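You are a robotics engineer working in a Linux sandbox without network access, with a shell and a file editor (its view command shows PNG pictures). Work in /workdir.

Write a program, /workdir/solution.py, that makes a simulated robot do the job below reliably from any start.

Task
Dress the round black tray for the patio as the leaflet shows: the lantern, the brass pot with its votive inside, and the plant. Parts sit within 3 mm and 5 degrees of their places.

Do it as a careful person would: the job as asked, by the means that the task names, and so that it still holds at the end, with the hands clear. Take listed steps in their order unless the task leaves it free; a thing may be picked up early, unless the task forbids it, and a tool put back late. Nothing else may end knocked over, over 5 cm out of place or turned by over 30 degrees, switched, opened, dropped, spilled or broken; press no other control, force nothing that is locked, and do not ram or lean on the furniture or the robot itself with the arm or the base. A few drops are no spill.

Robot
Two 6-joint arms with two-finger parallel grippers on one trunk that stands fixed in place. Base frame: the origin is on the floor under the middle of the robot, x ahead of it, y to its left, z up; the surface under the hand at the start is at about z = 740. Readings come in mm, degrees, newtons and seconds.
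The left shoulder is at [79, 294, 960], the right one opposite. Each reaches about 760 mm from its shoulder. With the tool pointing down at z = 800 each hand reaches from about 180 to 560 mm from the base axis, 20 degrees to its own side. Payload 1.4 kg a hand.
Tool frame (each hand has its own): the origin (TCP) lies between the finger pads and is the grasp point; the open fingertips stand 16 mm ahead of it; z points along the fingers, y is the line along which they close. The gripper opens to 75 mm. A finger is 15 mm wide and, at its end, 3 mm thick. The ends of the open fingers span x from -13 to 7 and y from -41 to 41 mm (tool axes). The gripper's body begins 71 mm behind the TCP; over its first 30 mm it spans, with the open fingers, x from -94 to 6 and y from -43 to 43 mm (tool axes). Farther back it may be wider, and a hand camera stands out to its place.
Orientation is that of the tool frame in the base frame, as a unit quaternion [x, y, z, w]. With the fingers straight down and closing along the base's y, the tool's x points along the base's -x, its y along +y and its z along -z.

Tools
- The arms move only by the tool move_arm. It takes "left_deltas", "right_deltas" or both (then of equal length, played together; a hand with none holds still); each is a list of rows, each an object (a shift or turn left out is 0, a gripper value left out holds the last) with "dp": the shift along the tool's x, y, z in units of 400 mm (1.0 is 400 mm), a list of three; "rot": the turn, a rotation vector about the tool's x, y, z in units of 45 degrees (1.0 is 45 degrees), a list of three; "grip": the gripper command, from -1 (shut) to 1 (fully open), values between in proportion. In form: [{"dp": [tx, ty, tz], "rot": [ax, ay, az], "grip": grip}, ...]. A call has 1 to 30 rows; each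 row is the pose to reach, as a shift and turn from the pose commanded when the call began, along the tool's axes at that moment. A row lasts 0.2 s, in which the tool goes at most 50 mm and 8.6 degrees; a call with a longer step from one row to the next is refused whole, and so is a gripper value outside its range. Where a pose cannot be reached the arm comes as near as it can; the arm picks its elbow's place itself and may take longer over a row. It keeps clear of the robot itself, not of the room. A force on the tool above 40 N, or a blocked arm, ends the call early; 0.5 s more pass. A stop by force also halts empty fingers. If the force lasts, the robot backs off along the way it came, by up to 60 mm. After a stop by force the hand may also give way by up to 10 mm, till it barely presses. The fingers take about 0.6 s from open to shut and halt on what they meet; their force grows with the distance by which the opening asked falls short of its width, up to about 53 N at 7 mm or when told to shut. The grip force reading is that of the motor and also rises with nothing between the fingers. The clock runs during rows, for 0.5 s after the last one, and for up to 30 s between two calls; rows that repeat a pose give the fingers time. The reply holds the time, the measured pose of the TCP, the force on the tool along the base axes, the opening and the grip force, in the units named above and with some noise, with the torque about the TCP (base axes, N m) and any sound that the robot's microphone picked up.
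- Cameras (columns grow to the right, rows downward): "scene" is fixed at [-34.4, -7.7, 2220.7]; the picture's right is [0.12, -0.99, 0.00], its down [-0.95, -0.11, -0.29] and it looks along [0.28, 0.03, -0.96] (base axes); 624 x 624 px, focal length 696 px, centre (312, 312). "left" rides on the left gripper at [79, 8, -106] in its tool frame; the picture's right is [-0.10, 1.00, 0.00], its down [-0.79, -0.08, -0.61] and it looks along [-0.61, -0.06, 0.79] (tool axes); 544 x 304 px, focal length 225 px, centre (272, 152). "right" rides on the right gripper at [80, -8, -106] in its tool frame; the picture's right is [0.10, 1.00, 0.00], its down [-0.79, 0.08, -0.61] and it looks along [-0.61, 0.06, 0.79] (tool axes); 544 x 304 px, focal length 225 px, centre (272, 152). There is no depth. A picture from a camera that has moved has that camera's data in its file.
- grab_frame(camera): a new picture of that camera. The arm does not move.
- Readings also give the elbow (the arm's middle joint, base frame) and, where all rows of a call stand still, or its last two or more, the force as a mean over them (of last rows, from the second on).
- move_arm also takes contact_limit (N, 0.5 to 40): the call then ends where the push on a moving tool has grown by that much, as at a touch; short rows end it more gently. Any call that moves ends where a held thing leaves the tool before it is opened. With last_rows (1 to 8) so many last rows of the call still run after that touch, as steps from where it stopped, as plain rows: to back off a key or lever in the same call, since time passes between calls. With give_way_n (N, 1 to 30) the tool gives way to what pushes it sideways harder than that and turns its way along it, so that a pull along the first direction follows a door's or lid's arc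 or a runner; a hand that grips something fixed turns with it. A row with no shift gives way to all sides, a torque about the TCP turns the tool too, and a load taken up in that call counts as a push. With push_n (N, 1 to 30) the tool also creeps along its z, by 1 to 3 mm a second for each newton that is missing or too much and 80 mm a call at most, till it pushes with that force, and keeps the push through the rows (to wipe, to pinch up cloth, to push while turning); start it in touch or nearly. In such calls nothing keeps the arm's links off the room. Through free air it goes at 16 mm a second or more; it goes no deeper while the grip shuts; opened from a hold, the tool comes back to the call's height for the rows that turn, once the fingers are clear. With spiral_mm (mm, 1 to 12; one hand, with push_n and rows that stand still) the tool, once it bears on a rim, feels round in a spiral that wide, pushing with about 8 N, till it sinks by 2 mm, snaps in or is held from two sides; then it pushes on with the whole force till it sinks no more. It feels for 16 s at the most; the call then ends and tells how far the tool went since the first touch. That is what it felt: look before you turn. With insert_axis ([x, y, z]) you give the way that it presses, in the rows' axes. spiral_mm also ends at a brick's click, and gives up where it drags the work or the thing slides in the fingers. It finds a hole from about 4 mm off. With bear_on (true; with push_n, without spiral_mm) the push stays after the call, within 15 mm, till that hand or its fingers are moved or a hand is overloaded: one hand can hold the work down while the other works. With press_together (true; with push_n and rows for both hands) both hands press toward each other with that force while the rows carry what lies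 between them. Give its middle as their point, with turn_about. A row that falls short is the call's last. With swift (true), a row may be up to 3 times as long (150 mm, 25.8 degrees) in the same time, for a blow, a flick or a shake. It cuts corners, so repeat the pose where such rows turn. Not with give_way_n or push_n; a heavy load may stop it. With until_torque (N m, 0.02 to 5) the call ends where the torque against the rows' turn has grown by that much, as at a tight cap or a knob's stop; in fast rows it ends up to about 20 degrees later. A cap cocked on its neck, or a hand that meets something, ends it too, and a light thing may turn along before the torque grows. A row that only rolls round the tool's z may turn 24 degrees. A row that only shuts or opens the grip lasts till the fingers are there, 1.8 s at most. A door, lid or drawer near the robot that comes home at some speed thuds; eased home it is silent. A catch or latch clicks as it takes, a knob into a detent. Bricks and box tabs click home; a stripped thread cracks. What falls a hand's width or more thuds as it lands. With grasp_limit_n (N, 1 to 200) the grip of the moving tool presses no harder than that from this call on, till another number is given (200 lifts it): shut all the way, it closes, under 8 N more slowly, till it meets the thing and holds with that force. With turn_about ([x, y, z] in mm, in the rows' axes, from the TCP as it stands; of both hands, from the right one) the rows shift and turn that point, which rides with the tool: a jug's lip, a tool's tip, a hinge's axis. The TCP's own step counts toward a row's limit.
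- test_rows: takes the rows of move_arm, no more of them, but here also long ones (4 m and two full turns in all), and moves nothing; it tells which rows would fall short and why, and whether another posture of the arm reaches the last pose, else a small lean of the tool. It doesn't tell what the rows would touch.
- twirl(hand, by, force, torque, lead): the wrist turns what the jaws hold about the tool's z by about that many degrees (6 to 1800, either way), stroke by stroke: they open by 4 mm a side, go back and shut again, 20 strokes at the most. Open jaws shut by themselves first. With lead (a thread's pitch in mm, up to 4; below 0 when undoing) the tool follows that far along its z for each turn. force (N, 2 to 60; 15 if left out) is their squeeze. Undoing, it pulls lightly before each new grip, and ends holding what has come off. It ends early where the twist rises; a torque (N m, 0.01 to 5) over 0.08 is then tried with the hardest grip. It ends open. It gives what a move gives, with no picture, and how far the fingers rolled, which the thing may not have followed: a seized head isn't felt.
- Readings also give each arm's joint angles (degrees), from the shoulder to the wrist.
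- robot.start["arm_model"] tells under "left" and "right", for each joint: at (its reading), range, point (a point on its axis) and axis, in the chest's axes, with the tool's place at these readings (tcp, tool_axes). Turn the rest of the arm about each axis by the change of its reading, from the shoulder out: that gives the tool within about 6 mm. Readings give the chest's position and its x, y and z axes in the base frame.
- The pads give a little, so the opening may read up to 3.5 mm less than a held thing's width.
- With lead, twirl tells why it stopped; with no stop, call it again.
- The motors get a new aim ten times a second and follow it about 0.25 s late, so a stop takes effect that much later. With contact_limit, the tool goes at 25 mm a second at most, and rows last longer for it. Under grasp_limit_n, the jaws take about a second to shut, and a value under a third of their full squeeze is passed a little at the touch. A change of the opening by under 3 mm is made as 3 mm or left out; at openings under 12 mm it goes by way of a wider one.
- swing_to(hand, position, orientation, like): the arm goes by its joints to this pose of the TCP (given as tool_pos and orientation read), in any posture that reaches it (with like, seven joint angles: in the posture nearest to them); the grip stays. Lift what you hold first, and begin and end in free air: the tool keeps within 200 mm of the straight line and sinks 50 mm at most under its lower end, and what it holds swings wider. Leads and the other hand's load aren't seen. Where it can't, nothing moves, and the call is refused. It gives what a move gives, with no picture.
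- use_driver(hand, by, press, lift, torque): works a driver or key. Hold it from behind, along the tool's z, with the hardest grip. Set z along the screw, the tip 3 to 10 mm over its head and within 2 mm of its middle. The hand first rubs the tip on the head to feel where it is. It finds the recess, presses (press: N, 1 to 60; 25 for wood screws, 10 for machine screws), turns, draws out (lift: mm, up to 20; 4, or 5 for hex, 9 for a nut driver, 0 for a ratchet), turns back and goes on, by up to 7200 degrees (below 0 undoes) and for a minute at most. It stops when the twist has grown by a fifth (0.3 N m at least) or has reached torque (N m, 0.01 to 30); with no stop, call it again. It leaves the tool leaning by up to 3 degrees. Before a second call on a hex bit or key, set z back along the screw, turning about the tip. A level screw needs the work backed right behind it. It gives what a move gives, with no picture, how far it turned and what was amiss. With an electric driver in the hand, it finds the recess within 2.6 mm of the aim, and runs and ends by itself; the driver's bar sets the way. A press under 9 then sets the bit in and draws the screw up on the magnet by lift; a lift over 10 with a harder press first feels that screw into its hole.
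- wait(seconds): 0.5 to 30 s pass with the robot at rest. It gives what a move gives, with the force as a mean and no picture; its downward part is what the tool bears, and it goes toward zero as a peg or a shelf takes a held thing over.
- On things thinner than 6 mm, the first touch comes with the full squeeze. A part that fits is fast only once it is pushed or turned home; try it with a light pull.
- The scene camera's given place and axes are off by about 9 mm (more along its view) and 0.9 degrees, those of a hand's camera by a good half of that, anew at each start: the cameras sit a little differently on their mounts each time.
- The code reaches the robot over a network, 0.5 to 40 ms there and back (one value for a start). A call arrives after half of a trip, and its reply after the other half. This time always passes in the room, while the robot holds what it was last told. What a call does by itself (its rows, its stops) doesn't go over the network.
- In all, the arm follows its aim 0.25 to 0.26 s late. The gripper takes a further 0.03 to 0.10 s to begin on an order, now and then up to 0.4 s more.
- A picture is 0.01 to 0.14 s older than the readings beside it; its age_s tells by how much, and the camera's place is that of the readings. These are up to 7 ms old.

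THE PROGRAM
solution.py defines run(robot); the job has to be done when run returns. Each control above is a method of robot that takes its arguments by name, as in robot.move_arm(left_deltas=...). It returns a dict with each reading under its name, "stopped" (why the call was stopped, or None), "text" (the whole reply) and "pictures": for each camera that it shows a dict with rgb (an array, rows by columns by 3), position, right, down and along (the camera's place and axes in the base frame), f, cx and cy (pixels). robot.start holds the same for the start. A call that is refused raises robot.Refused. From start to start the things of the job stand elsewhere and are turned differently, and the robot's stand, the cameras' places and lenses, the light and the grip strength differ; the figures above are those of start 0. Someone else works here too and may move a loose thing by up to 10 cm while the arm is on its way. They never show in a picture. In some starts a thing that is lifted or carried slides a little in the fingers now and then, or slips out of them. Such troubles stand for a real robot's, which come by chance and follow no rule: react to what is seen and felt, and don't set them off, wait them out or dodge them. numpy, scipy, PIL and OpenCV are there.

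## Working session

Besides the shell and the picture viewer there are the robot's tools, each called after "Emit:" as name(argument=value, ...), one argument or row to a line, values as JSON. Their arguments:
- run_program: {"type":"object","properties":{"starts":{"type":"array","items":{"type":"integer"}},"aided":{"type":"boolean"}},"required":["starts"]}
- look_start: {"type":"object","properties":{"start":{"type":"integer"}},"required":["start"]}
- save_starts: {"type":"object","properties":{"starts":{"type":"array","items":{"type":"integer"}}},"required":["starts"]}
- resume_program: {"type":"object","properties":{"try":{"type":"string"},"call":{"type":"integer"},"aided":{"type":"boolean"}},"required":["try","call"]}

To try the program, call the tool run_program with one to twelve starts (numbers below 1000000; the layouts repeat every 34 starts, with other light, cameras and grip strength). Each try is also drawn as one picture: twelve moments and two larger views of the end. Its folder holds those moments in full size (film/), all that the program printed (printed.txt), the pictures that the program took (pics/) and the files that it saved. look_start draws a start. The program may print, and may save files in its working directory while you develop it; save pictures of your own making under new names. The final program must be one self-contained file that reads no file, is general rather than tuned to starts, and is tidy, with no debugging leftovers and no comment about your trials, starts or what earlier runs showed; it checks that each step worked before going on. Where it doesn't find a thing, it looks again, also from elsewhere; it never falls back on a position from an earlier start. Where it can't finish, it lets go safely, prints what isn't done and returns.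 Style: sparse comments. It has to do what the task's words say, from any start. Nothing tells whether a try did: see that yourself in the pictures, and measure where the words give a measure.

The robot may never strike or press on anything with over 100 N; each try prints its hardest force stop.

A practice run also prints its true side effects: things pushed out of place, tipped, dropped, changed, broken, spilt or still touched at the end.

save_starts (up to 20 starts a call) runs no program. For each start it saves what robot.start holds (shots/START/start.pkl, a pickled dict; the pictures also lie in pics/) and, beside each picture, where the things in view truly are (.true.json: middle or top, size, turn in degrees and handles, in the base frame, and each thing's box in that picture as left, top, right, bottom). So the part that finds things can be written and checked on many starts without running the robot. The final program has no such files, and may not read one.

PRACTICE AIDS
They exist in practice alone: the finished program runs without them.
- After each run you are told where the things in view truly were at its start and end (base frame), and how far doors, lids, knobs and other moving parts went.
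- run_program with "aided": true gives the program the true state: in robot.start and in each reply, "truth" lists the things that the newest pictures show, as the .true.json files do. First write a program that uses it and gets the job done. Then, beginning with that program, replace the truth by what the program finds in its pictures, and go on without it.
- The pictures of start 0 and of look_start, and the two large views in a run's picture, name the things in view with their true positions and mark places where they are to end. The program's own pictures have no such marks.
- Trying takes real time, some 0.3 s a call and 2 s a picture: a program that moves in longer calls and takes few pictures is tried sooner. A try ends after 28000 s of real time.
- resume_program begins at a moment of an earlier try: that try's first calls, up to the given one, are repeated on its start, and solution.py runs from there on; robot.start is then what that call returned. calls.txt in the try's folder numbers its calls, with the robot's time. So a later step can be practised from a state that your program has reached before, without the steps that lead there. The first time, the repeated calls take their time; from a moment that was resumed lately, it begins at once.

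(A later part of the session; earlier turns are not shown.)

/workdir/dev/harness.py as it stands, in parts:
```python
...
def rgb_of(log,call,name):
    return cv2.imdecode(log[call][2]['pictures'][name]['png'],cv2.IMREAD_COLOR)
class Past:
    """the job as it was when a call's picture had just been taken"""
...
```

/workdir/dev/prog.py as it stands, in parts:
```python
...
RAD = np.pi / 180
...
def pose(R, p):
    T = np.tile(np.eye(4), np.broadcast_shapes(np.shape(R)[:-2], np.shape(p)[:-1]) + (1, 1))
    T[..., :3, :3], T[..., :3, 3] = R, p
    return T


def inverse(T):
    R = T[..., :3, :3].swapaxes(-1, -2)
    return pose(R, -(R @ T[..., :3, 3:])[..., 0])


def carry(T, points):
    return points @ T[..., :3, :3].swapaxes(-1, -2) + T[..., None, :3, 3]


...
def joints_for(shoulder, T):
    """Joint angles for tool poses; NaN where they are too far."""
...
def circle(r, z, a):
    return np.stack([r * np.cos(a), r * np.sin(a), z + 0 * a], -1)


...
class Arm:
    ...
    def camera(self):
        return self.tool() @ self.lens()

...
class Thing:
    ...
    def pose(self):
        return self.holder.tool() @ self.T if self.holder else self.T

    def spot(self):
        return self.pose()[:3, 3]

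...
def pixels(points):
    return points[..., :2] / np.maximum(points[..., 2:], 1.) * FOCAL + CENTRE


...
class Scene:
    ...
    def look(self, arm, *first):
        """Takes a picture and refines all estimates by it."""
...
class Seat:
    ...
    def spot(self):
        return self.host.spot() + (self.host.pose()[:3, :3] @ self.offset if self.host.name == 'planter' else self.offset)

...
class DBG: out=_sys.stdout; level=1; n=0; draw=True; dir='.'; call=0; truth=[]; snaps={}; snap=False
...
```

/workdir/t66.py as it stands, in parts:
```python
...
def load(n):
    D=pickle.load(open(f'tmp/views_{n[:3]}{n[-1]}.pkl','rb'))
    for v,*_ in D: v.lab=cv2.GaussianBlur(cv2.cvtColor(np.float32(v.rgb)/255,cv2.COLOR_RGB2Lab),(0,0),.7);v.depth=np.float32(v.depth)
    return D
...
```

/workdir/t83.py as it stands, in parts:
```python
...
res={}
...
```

View /workdir/tmp/m.png

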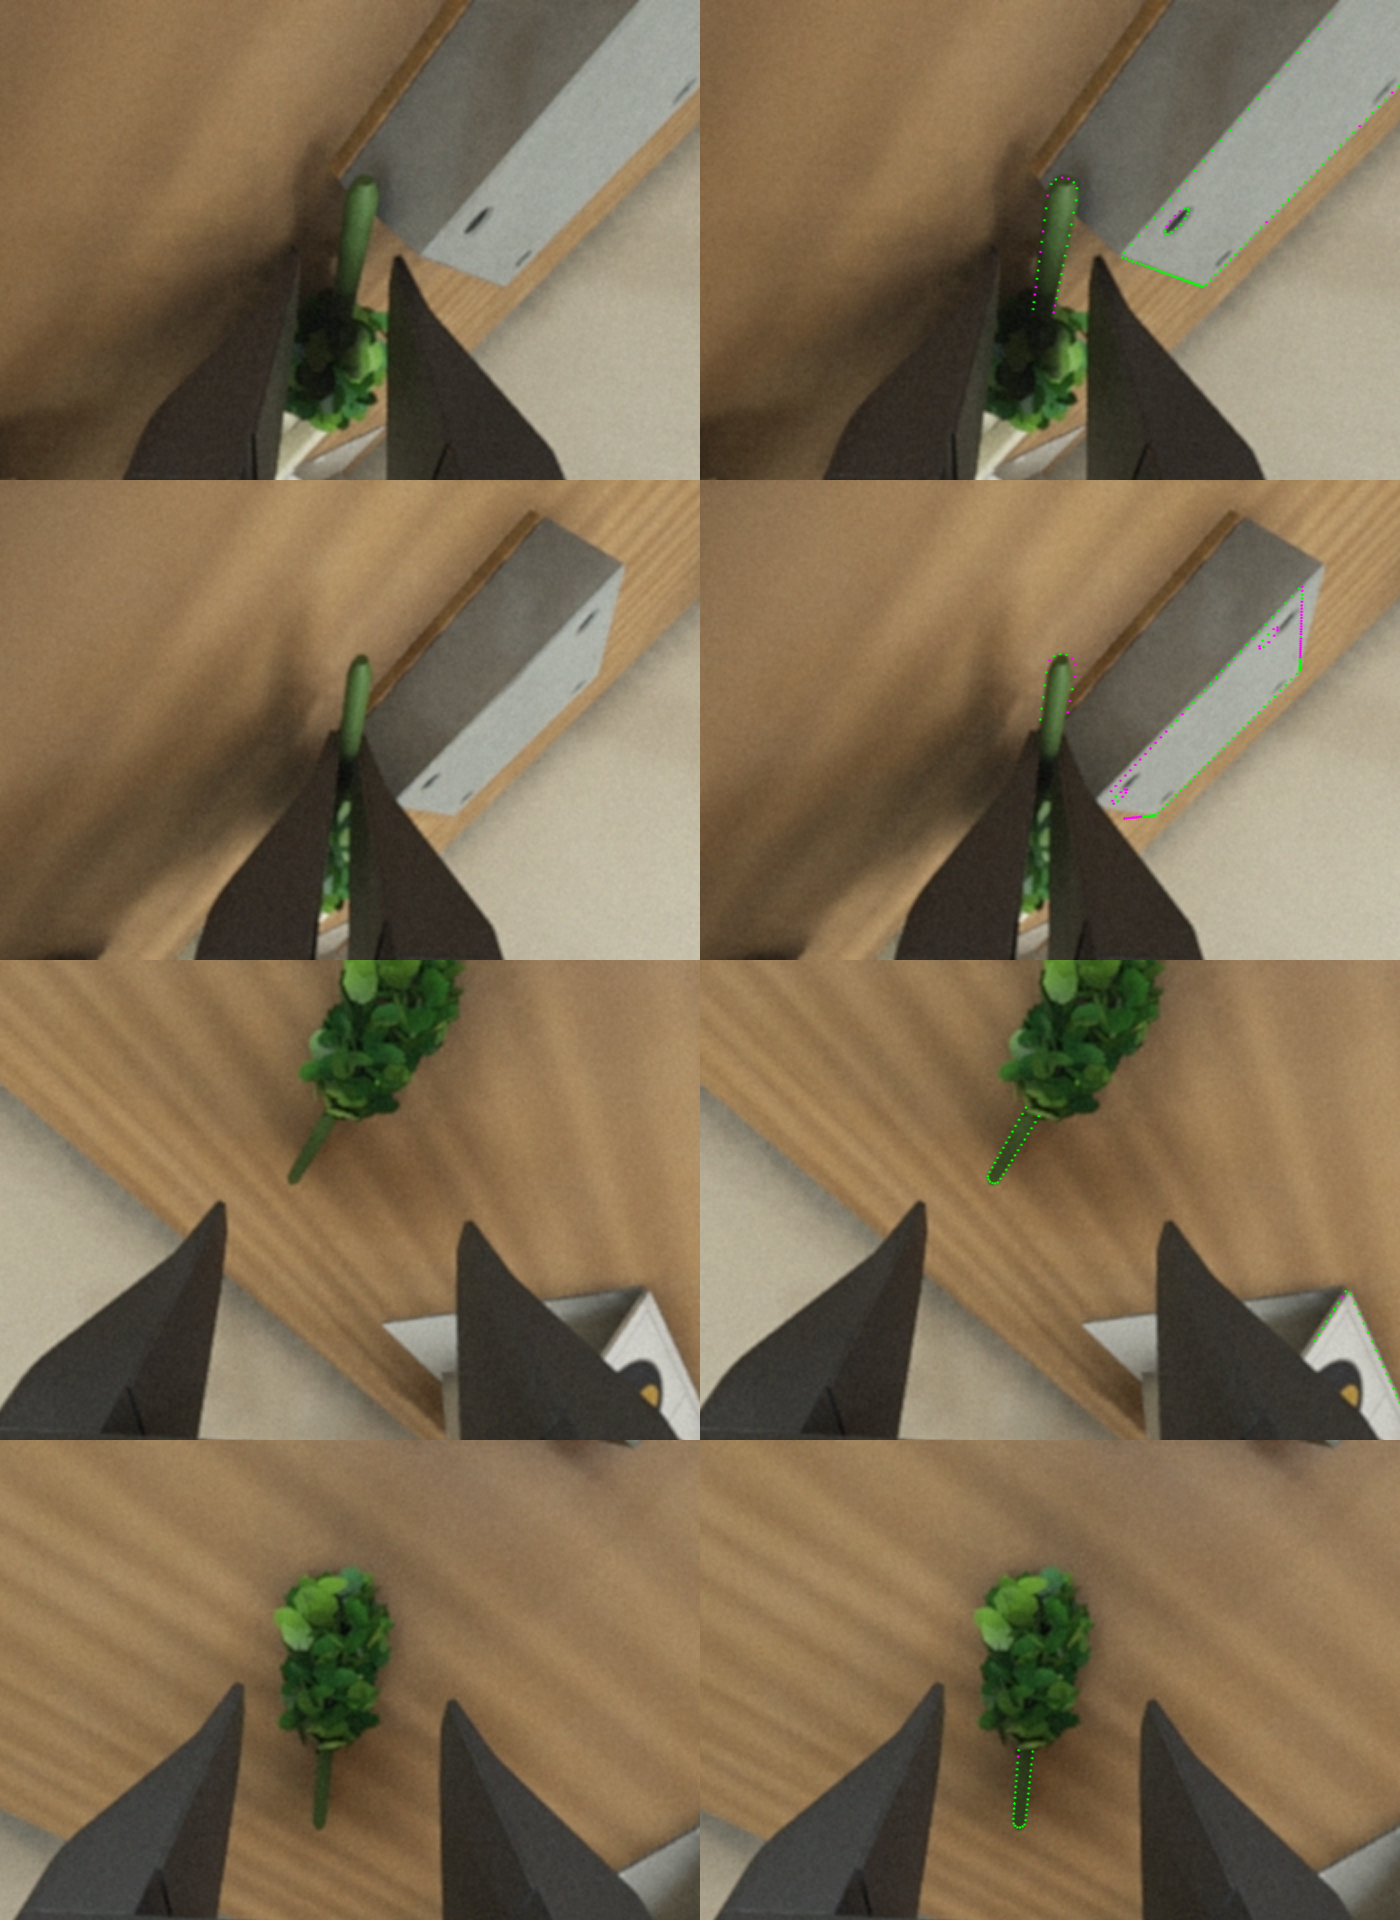

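```bash
cd /workdir && grep -E "^ *\[(79[6-9]|80[0-2])\]" runs/026_start127/log.txt | grep -E "play|go |look" | cut -c1-200; sed -n '/^LOW/,/^def own_weight/p' src/a_geom.py; python - <<'E'
import pickle
log=pickle.load(open('/workdir/runs/026_start127/log.pkl','rb'))
for k in (796,798,800,801): print(k,log[k][0],log[k][2].get('right_joint angles'),log[k][2].get('right_tool_pos'))
E
```

```text
    [796] play r 10 q [-11.18  40.48  79.18  32.29   7.31 -59.5 ] err [ 0.13 -0.03  0.11  0.06 -0.45 -0.12] way [-1 -1  1 -1  1  1]
[797] look 337 right sprg:32/100 leat:26/96 tray:34/65
    [797] go right 1 [ 566.72 -431.02  825.06] [ -9.7   66.06  37.62  65.11  -6.96 -36.24]
    [798] play r 13 q [-10.08  65.48  38.39  64.21  -7.   -36.4 ] err [-0.38 -0.58  0.77 -0.9  -0.03 -0.16] way [-1  1 -1  1 -1  1]
[799] look 338 right sprg:32/97 leat:33/48
    [800] go right 1 [ 607.38 -387.15  850.55] [ -1.67  60.4   45.02  56.95 -11.07 -63.16]
    [801] play r 9 q [ -1.67  59.99  46.07  56.38 -10.99 -63.2 ] err [ 0.   -0.41  1.05 -0.57  0.08 -0.04] way [ 1 -1  1 -1 -1 -1]
[802] look 339 right sprg:38/71
    [802] go right 1 [ 605.98 -381.4   848.69] [ -0.44  58.98  49.01  51.01 -16.24 -42.13]
LOW = np.array([-130, -84, 7, -85.5, -85.5, -115]) * RAD
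HIGH = np.array([130, 114, 171, 85.5, 85.5, 115]) * RAD
STRETCHED = 29 * RAD


def chain(shoulder, q):
    """The tool's pose, and a point on and the axis of each joint."""
    swing = spin(Z, q[..., 0])
    out, side, up = (swing[..., :3, k] for k in range(3))
    pitch = q[..., 1] + q[..., 2] + q[..., 3]
    points = [shoulder + 0 * out, shoulder + OFFSET * out]
    for length, a in ((UPPER, q[..., 1]), (FORE, q[..., 1] + q[..., 2] - CRANK), (WRIST, pitch)):
        points.append(points[-1] + length * (out * np.sin(a)[..., None] + up * np.cos(a)[..., None]))
    link = swing @ spin(Y, pitch)
    T = link @ spin(X, -q[..., 4]) @ spin(Z, q[..., 5])
    T[..., :3, 3] = points[-1] + T[..., :3, :3] @ TCP
    axes = [up, side, side, side, -link[..., :3, 0], T[..., :3, 2]]
    return T, np.stack(points + points[-1:], -2), np.stack(axes, -2)


def joints_for(shoulder, T):
    """Joint angles for tool poses; NaN where they are too far."""
    w = T[..., :3, 3] - T[..., :3, :3] @ TCP - shoulder
    swing = np.arctan2(w[..., Y], w[..., X])
    M = spin(Z, -swing) @ T
    pitch = np.arctan2(M[..., 0, 2], M[..., 2, 2]) % (2 * np.pi)
    u = np.hypot(w[..., X], w[..., Y]) - OFFSET - WRIST * np.sin(pitch)
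    v = w[..., Z] - WRIST * np.cos(pitch)
    c = (u * u + v * v - UPPER ** 2 - FORE ** 2) / (2 * UPPER * FORE)
    bend = np.arccos(np.where(abs(c) <= 1, c, np.nan))
    lift = np.arctan2(u, v) - np.arctan2(FORE * np.sin(bend), UPPER + FORE * c)
    return np.stack([swing, lift, bend + CRANK, pitch - lift - bend - CRANK,
                     np.arcsin(np.clip(M[..., 1, 2], -1, 1)), np.arctan2(M[..., 1, 0], M[..., 1, 1])], -1)


def within(q, spare=0.):
    return ((q > LOW + spare) & (q < HIGH - spare) & (q[..., 2:3] > STRETCHED + spare)).all(-1)


def load_lever(points, axes, spot):
    """Torque at each joint (N m) from one kilogram at this spot."""
    return (np.cross(spot[..., None, :] - points, [0, 0, -9.8e-3]) * axes).sum(-1)


def own_weight(points, axes):
796 move_arm [-11.2, 40.5, 0.0, 79.2, 32.3, 82.7, -59.5] [575.7, -418.7, 866.1]
798 move_arm [-10.1, 65.5, 0.0, 38.4, 64.2, 97.0, -36.4] [570.3, -437.6, 831.0]
800 move_arm [-10.1, 66.2, 0.0, 36.8, 65.5, 96.9, -36.4] [569.9, -437.1, 831.6]
801 move_arm [-1.7, 60.0, 0.0, 46.1, 56.4, 101.0, -63.2] [608.8, -386.3, 856.9]
```

```bash
cd /workdir && cat > t85.py <<'E'
import sys,pickle;sys.path.insert(0,'/workdir/dev')
import numpy as np,prog as P,harness as H,cv2
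from prog import *
np.set_printoptions(precision=1,suppress=True,linewidth=170)
p=H.Past('026_start127');P.DBG.snap=False;P.DBG.draw=False;ims=[]
job0,arm0,first=p.at(797);job0.look(arm0,*first);T0=first[0].pose()
for c in (797,799,802,804,806,808):
    pic=p.log[c][2]['pictures']['right'];axes=np.transpose([pic[k] for k in ('right','down','along')])
    q=joints_for(arm0.shoulder, pose(axes, pic['position']) @ inverse(arm0.mount));arm0.q=q
    cam=arm0.camera();im=H.rgb_of(p.log,c,'right').copy()
    uv=pixels(carry(inverse(cam)@T0,np.array([[0,0,0],[0,0,60.],[0,0,135]])))
    for u in uv: cv2.circle(im,tuple(np.int32(u)),2,(255,0,255),-1)
    print(c,q/RAD,pic.get('age_s'),[(t['centre'],t['yaw']) for t in p.log[c][2]['truth'] if t['name']=='boxwood sprig'],p.log[c][2].get('time_s'));ims.append(im[:250,130:420])
cv2.imwrite('tmp/m.png',np.vstack([np.hstack(ims[:3]),np.hstack(ims[3:])])[...,::-1])
E
python t85.py
```

```text
[0] look 1 right sprg:32/100 leat:26/96 tray:34/65
797 [-11.3  40.8  78.7  32.5   7.4 -59.6] 0.102 [([356.0, -105.0, 858.0], 135.0), ([601.0, -423.0, 762.0], -64.0), ([389.0, -559.0, 762.0], 44.0), ([358.0, -154.0, 858.0], 145.0)] None
799 [-10.2  65.8  37.9  64.5  -7.  -36.4] 0.074 [([356.0, -105.0, 858.0], 135.0), ([601.0, -423.0, 762.0], -64.0), ([389.0, -559.0, 762.0], 44.0), ([358.0, -154.0, 858.0], 145.0)] None
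802 [ -1.8  60.3  45.5  56.6 -11.  -63.4] 0.091 [([356.0, -105.0, 858.0], 135.0), ([601.0, -423.0, 762.0], -64.0), ([389.0, -559.0, 762.0], 44.0), ([358.0, -154.0, 858.0], 145.0)] None
804 [ -0.5  59.3  48.8  51.1 -16.3 -42.2] 0.073 [([356.0, -105.0, 858.0], 135.0), ([601.0, -423.0, 762.0], -64.0), ([389.0, -559.0, 762.0], 44.0), ([358.0, -154.0, 858.0], 145.0)] None
806 [-16.8  57.6  53.7  49.   14.6 -41.2] 0.078 [([356.0, -105.0, 858.0], 135.0), ([601.0, -423.0, 762.0], -64.0), ([389.0, -559.0, 762.0], 44.0), ([358.0, -154.0, 858.0], 145.0)] None
808 [-16.8  58.7  56.5  44.7  14.7 -40.9] 0.09 [([356.0, -105.0, 858.0], 135.0), ([601.0, -423.0, 762.0], -64.0), ([389.0, -559.0, 762.0], 44.0), ([358.0, -154.0, 858.0], 145.0)] None
```

View /workdir/tmp/m.png

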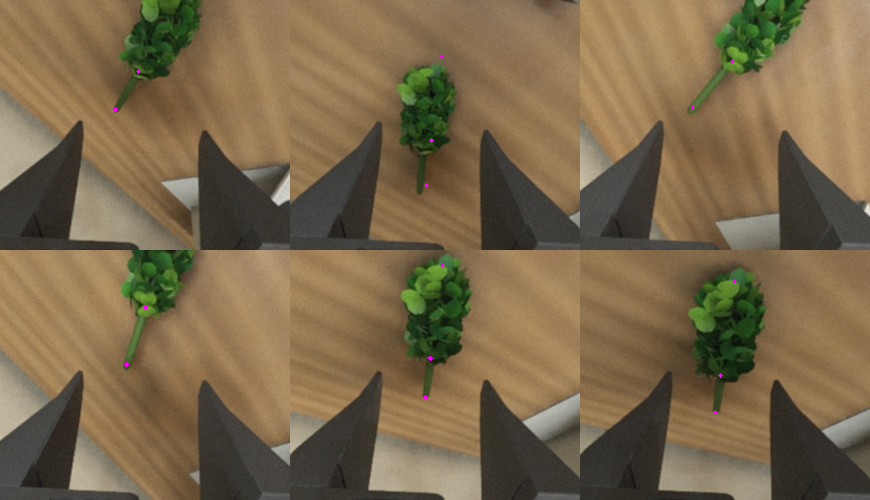

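```bash
cd /workdir && cat >> t83.py <<'E'
print()
depth={'planter':0,'pot':0,'lantern base':0,'votive':7.5,'candle':20.5,'sleeve':8.5,'pot lid':7,'lantern lid':7,'sprig':34}
for name,dp in depth.items():
    rows={'down-down':[],'down-up':[],'up-down':[],'prevdown':[]}
    for d,s,rel in res[name]:
        body=s[:-1] if rel else s
        if name=='sprig': body=body[body[:,2]<dp+13]
        kinds=['down']+['down' if b[2]<a[2]-3 else 'up' if b[2]>a[2]+3 else 'flat' for a,b in zip(body,body[1:])]
        free=(body[:,2]>dp+2)|(dp==0)
        for k in range(1,len(body)):
            key=kinds[k-1]+'-'+kinds[k]
            if key in rows and free[k] and free[k-1]: rows[key].append(np.r_[body[k-1,:2],body[k,:2]])
            js=[j for j in range(k) if kinds[j]=='down' and free[j]]
            if kinds[k]=='down' and free[k] and len(js)>1: rows['prevdown'].append(np.r_[body[js,:2].mean(0),body[k,:2]])
    print(name,' | '.join(f"{k} n{len(v)} slope {((A:=np.array(v))[:,:2]*A[:,2:]).sum()/(A[:,:2]**2).sum():.2f} rms {np.sqrt((A[:,:2]**2).mean()):.2f}>{np.sqrt((A[:,2:]**2).mean()):.2f}" for k,v in rows.items() if len(v)>4))
E
python t83.py | tail -9
```

```text
planter down-down n59 slope 0.51 rms 1.30>1.24 | down-up n39 slope 0.30 rms 1.50>1.24 | up-down n38 slope 0.40 rms 1.13>1.40 | prevdown n70 slope 0.71 rms 1.28>1.25
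pot down-down n71 slope 0.45 rms 0.90>1.05 | down-up n37 slope 0.17 rms 1.49>1.12 | up-down n34 slope 0.37 rms 0.93>1.12 | prevdown n74 slope 0.47 rms 0.94>1.02
lantern base down-down n61 slope 0.54 rms 1.03>1.02 | down-up n21 slope 0.40 rms 1.39>1.34 | up-down n17 slope 0.28 rms 0.87>0.76 | prevdown n53 slope 0.52 rms 1.06>0.94
votive down-down n38 slope 0.58 rms 1.06>1.01 | prevdown n15 slope 0.94 rms 1.15>1.36
candle down-down n31 slope 0.24 rms 1.14>0.89 | prevdown n5 slope -0.14 rms 0.85>1.20
sleeve down-down n43 slope 0.26 rms 1.57>1.43 | up-down n9 slope 0.39 rms 1.32>1.50 | prevdown n36 slope 0.25 rms 1.36>1.74
pot lid down-down n46 slope 0.43 rms 1.02>1.17 | up-down n11 slope 0.01 rms 1.39>0.93 | prevdown n41 slope 0.57 rms 0.63>1.13
lantern lid down-down n29 slope 0.72 rms 1.18>1.05
sprig down-down n56 slope 0.21 rms 1.03>0.94
```

```bash
cd /workdir && cat > t86.py <<'E'
import sys,glob,pickle;sys.path.insert(0,'/workdir/dev')
import numpy as np,prog as P,harness as H
np.set_printoptions(precision=1,suppress=True,linewidth=170)
for d in sorted(sum((glob.glob(f'runs/{a}*') for a in sys.argv[1:]),[])):
    p=H.Past(d[5:]);last={}
    for n,k,r in p.log:
        for t in r.get('truth') or []: last[t['name']]=t
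    job=pickle.loads(p.snaps[max(p.snaps)])[0]
    e={n:job.parts[n].spot()[:2]-[v for k,v in last.items() if k.endswith(n)][0]['centre'][:2] for n in ['tray',*job.seats] if job.parts[n].T is not None}
    rest=np.mean([v for n,v in e.items() if n!='tray'],0)
    print(d[5:],last['round tray']['centre'][:2],'tray-rest',e['tray']-rest,'planter-rest',e['planter']-rest,'tilt',job.tray.T[:2,2]/P.RAD,'z',round(job.tray.spot()[2],1))
E
python t86.py 025 026; grep -n "'tray'" src/b_shapes.py; sed -n '/^SHAPES/,/^}/p' src/b_shapes.py | head -12
```

```text
025_start102 [345.0, 45.0] tray-rest [-0.4 -0. ] planter-rest [-0.9 -0.3] tilt [0.1 0. ] z 739.8
025_start104 [338.0, -26.0] tray-rest [-0.8  0.3] planter-rest [-1.1  0. ] tilt [0.1 0. ] z 739.7
025_start107 [433.0, 91.0] tray-rest [-1.1 -0.2] planter-rest [-1.8 -0.1] tilt [0.2 0.1] z 739.7
025_start109 [406.0, 144.0] tray-rest [-0.3  0.4] planter-rest [-0.8  0.7] tilt [ 0.2 -0. ] z 739.9
025_start111 [418.0, 31.0] tray-rest [-0.4  0.5] planter-rest [-0.7  0.1] tilt [ 0.2 -0. ] z 739.8
025_start112 [464.0, -11.0] tray-rest [-0.5  0.4] planter-rest [-1.7  0.2] tilt [0.2 0. ] z 739.8
025_start113 [359.0, -62.0] tray-rest [-0.2  0.2] planter-rest [ 0.7 -0.4] tilt [ 0.1 -0. ] z 739.7
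025_start114 [439.0, 155.0] tray-rest [-0.6 -0. ] planter-rest [-0.1  0.2] tilt [ 0.1 -0.1] z 739.8
025_start117 [367.0, 38.0] tray-rest [-0.   0.3] planter-rest [-0.4  0. ] tilt [0.1 0. ] z 739.7
025_start125 [463.0, 62.0] tray-rest [-0.1  0.4] planter-rest [0.1 0.4] tilt [ 0.2 -0. ] z 739.6
026_start112 [464.0, -11.0] tray-rest [-0.4  0.4] planter-rest [-1.7  0.3] tilt [0.2 0. ] z 739.8
026_start113 [359.0, -62.0] tray-rest [-0.1  0.5] planter-rest [0.6 0.5] tilt [ 0.1 -0.1] z 739.6
026_start118 [445.0, 45.0] tray-rest [-0.5  0.2] planter-rest [-1.1  0.5] tilt [ 0.1 -0. ] z 739.5
026_start119 [362.0, 92.0] tray-rest [-0.3  0.4] planter-rest [-0.  0.] tilt [0.2 0.1] z 739.8
026_start120 [434.0, 48.0] tray-rest [0.1 0.6] planter-rest [0.4 0.5] tilt [ 0.2 -0. ] z 739.6
026_start122 [362.0, -13.0] tray-rest [0.1 0.4] planter-rest [0.1 0.5] tilt [ 0.1 -0. ] z 739.7
026_start123 [445.0, 45.0] tray-rest [0.1 0.2] planter-rest [ 0.9 -0. ] tilt [ 0.1 -0. ] z 739.7
026_start124 [395.0, 95.0] tray-rest [ 0.1 -0.3] planter-rest [ 1.  -0.4] tilt [0.1 0. ] z 740.0
026_start126 [384.0, 57.0] tray-rest [-0.1  0.1] planter-rest [-1.   0.7] tilt [ 0.1 -0. ] z 739.6
026_start127 [324.0, -47.0] tray-rest [0.5 0.4] planter-rest [-0.7 -0.1] tilt [0.2 0. ] z 739.4
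136:    'tray': Shape(
SHAPES = {
    'tray': Shape(
        [(0, 0), (159.5, 0), (161, 19.5), (157.5, 19.5), (156, 6), (0, 6)],
        [(160.7, 18, DARK, IN, FAR), (159, 3.5, DARK, IN, NEAR), (155, 8.3, PALE, IN, FAR)],
        paint=[(130, 6, 'black'), (60, 6, 'black')]),
    'lantern base': Shape(
        [(0, 0), (56, 0), (59.5, 4), (59.5, 15.5), (56.2, 15.5), (56.2, 7), (28.2, 7), (28.2, 27.5), (25.3, 27.5), (25.3, 7), (0, 7)],
        [(59.25, 15.3, PALE, IN, ALL), (56.2, 15.1, PALE, OUT, FAR), (28.1, 27.3, PALE, IN, ALL), (25.4, 27.3, PALE, OUT, ALL)],
        paint=[(52, 10, 'white'), (35, 10, 'white'), (4, 20, 'white')], kg=.17),
    'candle': Shape(
        [(0, 0), (23, 0), (23, 79.5), (4, 78), (3, 90), (0, 90)],
        [(22.4, 79.5, PALE, IN, FAR), (22.9, 1.3, PALE, IN, NEAR)], [(23, 6, 23, 76, PALE), (3.8, 81, 2.4, 88, GOLD)],
```

```bash
cd /workdir && cat > t87.py <<'E'
import sys,glob,pickle,re;sys.path.insert(0,'/workdir/dev')
import numpy as np
np.set_printoptions(precision=1,suppress=True,linewidth=170)
R=[]
for d in sorted(sum((glob.glob(f'runs/{a}*') for a in sys.argv[1:]),[])):
    log=pickle.load(open(d+'/log.pkl','rb'));pl=None;sp={}
    for n,k,r in log:
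        for t in r.get('truth') or []:
            if t['name']=='round planter': pl=t
            if t['name']=='boxwood sprig' and pl and abs(t['centre'][2]-858)<2 and t['tilt']<10:
                o=np.subtract(t['centre'],pl['centre'])[:2]
                if abs(abs(o)-24.5).max()<8: sp[tuple(np.sign(o))]=t
    s=''
    for k,t in sp.items():
        a=np.radians((pl['yaw']+45)%90-45);h=np.array([[np.cos(a),-np.sin(a)],[np.sin(a),np.cos(a)]])@np.array(k)*24.5
        e=np.subtract(t['centre'],pl['centre'])[:2]-h;R.append([*e,t['tilt'],*k]);s+=f" {np.hypot(*e):.1f}/t{t['tilt']}"
    print(d[5:],s,end=' |' if len(R)%8 else '\n')
R=np.array(R);print()
for t in np.unique(R[:,2]): m=R[:,2]==t;r=np.hypot(R[m,0],R[m,1]);print('tilt',t,m.sum(),'mean',r.mean().round(2),'max',r.max().round(1),'vec',R[m,:2].mean(0))
print('outward',(R[:,:2]*R[:,3:]).mean(0))
E
python t87.py 022 023 025 026; grep -n -A6 "'sprig': Shape\|^HOLES\|'planter': Shape" src/b_shapes.py | cut -c1-200
```

```text
022_start103  2.5/t3 0.7/t0 2.5/t2 1.6/t1 |128:HOLES = circle(34.6, 78.1, (45 + 90 * np.arange(4)) * RAD)
129-SOCKETS = circle(56.6, 40., (45 + 90 * np.arange(4)) * RAD)
130-FINGER = np.array([[-42, 0, -37.9], [-16.7, 0, 1.6], [-4.5, 0, 15.4], [5.7, 0, 15.3], [7.2, 2.1, 14.1],
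131-                   [9.3, 5.7, -15.4], [12.5, 18.1, -53.8], [17.4, 15.1, -63.2]])
132-OPEN = 75.
133-LEAVES = 101.
134-
--
170:    'planter': Shape(
171-        [(0, 0), (53, 0), (56.3, 97), (51.1, 97), (51.1, 77.5), (0, 77.5)],
172-        [(56.6, 96.7, PALE, IN, ALL), (51.1, 96.6, PALE, OUT, ALL)]
173-        + [(r, z, PALE, side, ALL, x, y) for x, y, z in HOLES for r, side in ((7.05, IN), (4.05, OUT))],
174-        paint=[(53.8, 97, 'white'), (12, 80, 'moss')], kg=.4, waist=49),
175:    'sprig': Shape(
176-        [(0, 0), (3.5, 2), (3.5, 62), (17, 72), (22, 90), (22, 118), (12, 136), (0, 138)],
177-        walls=[(3.5, 5, 3.5, 55, GREEN)], kg=.02, tip=True, give=4, waist=LEAVES),
178-    'block': Shape(
179-        [(-55, 0), (55, 0), (55, 40), (-55, 40)], depth=110,
180-        lines=outline([(55, 55, 40), (-55, 55, 40), (-55, -55, 40), (55, -55, 40), (55, 55, 40)], PALE),
181-        rings=[(4.3, z, PALE, OUT, ALL, x, y) for x, y, z in SOCKETS],Traceback (most recent call last):
  File "/workdir/t87.py", line 6, in <module>
    log=pickle.load(open(d+'/log.pkl','rb'));pl=None;sp={}
                    ~~~~^^^^^^^^^^^^^^^^^^^
FileNotFoundError: [Errno 2] No such file or directory: 'runs/022_start105/log.pkl'
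```

```bash
cd /workdir && python t87.py 023 025 026
```

```text
023_start105  3.5/t3 0.7/t0 2.1/t2 1.6/t1 |023_start106  |023_start108  0.7/t1 0.7/t0 0.7/t0 1.6/t2
023_start110  1.6/t0 3.5/t3 2.1/t2 0.7/t0 |023_start116  2.1/t3 2.9/t3 1.6/t3 2.9/t4
023_start121  2.9/t4 0.7/t0 2.5/t3 0.7/t0 |023_start125  0.7/t0 2.5/t3 1.6/t1 |023_start135  2.9/t3 0.7/t0 1.6/t3 1.6/t2 |025_start102  1.6/t1 2.9/t3 0.7/t0 2.9/t3 |025_start104  1.6/t2 0.7/t0 2.1/t2 1.6/t2 |025_start107  1.6/t1 2.9/t3 2.9/t2 0.7/t0 |025_start109  3.5/t4 2.1/t2 0.7/t0 2.1/t2 |025_start111  0.7/t0 0.7/t0 0.7/t0 0.7/t0 |025_start112  0.1/t0 1.1/t0 1.4/t1 |025_start113  0.1/t0 2.2/t2 2.8/t4 |025_start114  1.6/t2 2.5/t3 2.9/t3 0.7/t0 |025_start117  0.7/t0 2.1/t2 2.1/t2 2.5/t3 |025_start125  1.6/t2 1.6/t2 2.9/t2 2.5/t3 |026_start112  1.1/t0 0.9/t1 1.3/t2 2.2/t2 |026_start113  0.1/t0 3.1/t3 1.4/t2 2.3/t2 |026_start118  3.5/t3 0.7/t0 2.1/t2 2.1/t2 |026_start119  2.5/t3 1.6/t2 2.5/t2 2.9/t3 |026_start120  2.8/t2 1.9/t2 3.7/t3 0.9/t0 |026_start122  0.9/t0 2.8/t3 0.1/t0 1.4/t1 |026_start123  1.4/t2 0.1/t0 3.5/t3 1.1/t0 |026_start124  2.1/t2 2.3/t2 1.5/t2 0.9/t0 |026_start126  1.6/t0 1.6/t0 0.7/t0 2.1/t2 |026_start127  2.9/t3 2.1/t2 2.1/t2 0.7/t0 |
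tilt 0.0 35 mean 0.75 max 1.6 vec [-0.1  0.2]
tilt 1.0 8 mean 1.35 max 1.6 vec [-0.3  0.4]
tilt 2.0 34 mean 2.0 max 2.9 vec [0.1 0.3]
tilt 3.0 24 mean 2.82 max 3.7 vec [ 0.1 -1.2]
tilt 4.0 4 mean 3.05 max 3.5 vec [-1.1 -2.1]
outward [0.1 0.1]
```

```bash
cd /workdir && cat > t88.py <<'E'
import sys,glob,pickle,re;sys.path.insert(0,'/workdir/dev')
import numpy as np
for d in sorted(sum((glob.glob(f'runs/{a}*') for a in sys.argv[1:]),[])):
    log=pickle.load(open(d+'/log.pkl','rb'));pl=None;sp={}
    for c,(n,k,r) in enumerate(log):
        for t in r.get('truth') or []:
            if t['name']=='round planter': pl=t
            if t['name']=='boxwood sprig' and pl and 856<t['centre'][2]<876 and t['tilt']<10:
                o=np.subtract(t['centre'],pl['centre'])[:2]
                if abs(abs(o)-24.5).max()<8:
                    h=sp.setdefault(tuple(np.sign(o)),[]);v=(('h%d'%(t['centre'][2]-858) if t['centre'][2]>860 else '')+':%d'%t['tilt'],)
                    if not h or h[-1][1:]!=v: h.append((c,*v))
    print(d[9:],' | '.join(' '.join(f'{v}' for c,v in h) for h in sp.values()))
E
python t88.py 025 026
```

```text
start102 h14:0 :1 | h15:0 :2 :3 | h15:0 :2 :0 | h14:1 :3
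start104 h16:0 :2 | h16:1 :0 | h14:1 :2 | h14:0 :2
start107 h15:0 :1 | h15:0 :0 :3 | h15:0 :2 | h14:0 :0
start109 h13:2 :4 :3 :4 | h13:1 :2 | h16:0 :0 | h14:0 :2
start111 h15:1 :0 | h13:1 :1 :0 | h14:0 :0 | h13:0 :0
start112 h17:1 :1 :0 :1 :0 | h14:1 :0 | h15:0 :1
start113 h13:0 :0 | h14:1 :2 | h14:1 :4
start114 h15:0 :2 | h12:0 :4 :3 | h11:1 :2 :3 | h15:1 :0
start117 h14:0 :0 | h11:1 :2 | h14:1 :2 :3 :2 | h13:0 :3
start125 h15:1 :2 | h13:0 :2 | h7:0 :2 h7:2 :2 h13:1 h12:1 :2 | h13:0 :3
start112 h14:0 :0 | h12:0 :2 :1 | h9:0 :2 | h14:0 :2
start113 h14:0 :1 :0 :1 :0 | h13:0 :3 | h15:1 :2 | h14:0 :2
start118 h13:1 :3 | h14:1 :0 | h13:1 :1 :2 | h14:1 :2
start119 h15:1 :2 :3 | h15:1 :1 :0 :1 :2 | h13:1 :3 :1 :2 | h13:1 :2 :3
start120 h13:0 :2 | h11:0 :2 | h13:1 :3 | h14:0 :0
start122 h13:0 :1 :0 :1 :0 | h13:1 :2 :4 :3 | h14:1 :0 | h13:1 :1
start123 h14:0 :2 | h14:1 :0 :1 :0 :1 :0 :1 :0 | h13:1 :2 :3 | h13:1 :0
start124 h15:1 :2 | h12:0 :2 | h13:0 :0 :2 | h15:1 :0
start126 h16:0 :0 | h15:0 :0 :1 :0 :1 :0 | h12:1 :0 | h14:1 :2
start127 h11:1 :3 | h12:0 :2 | h13:0 :2 | h12:1 :0
```

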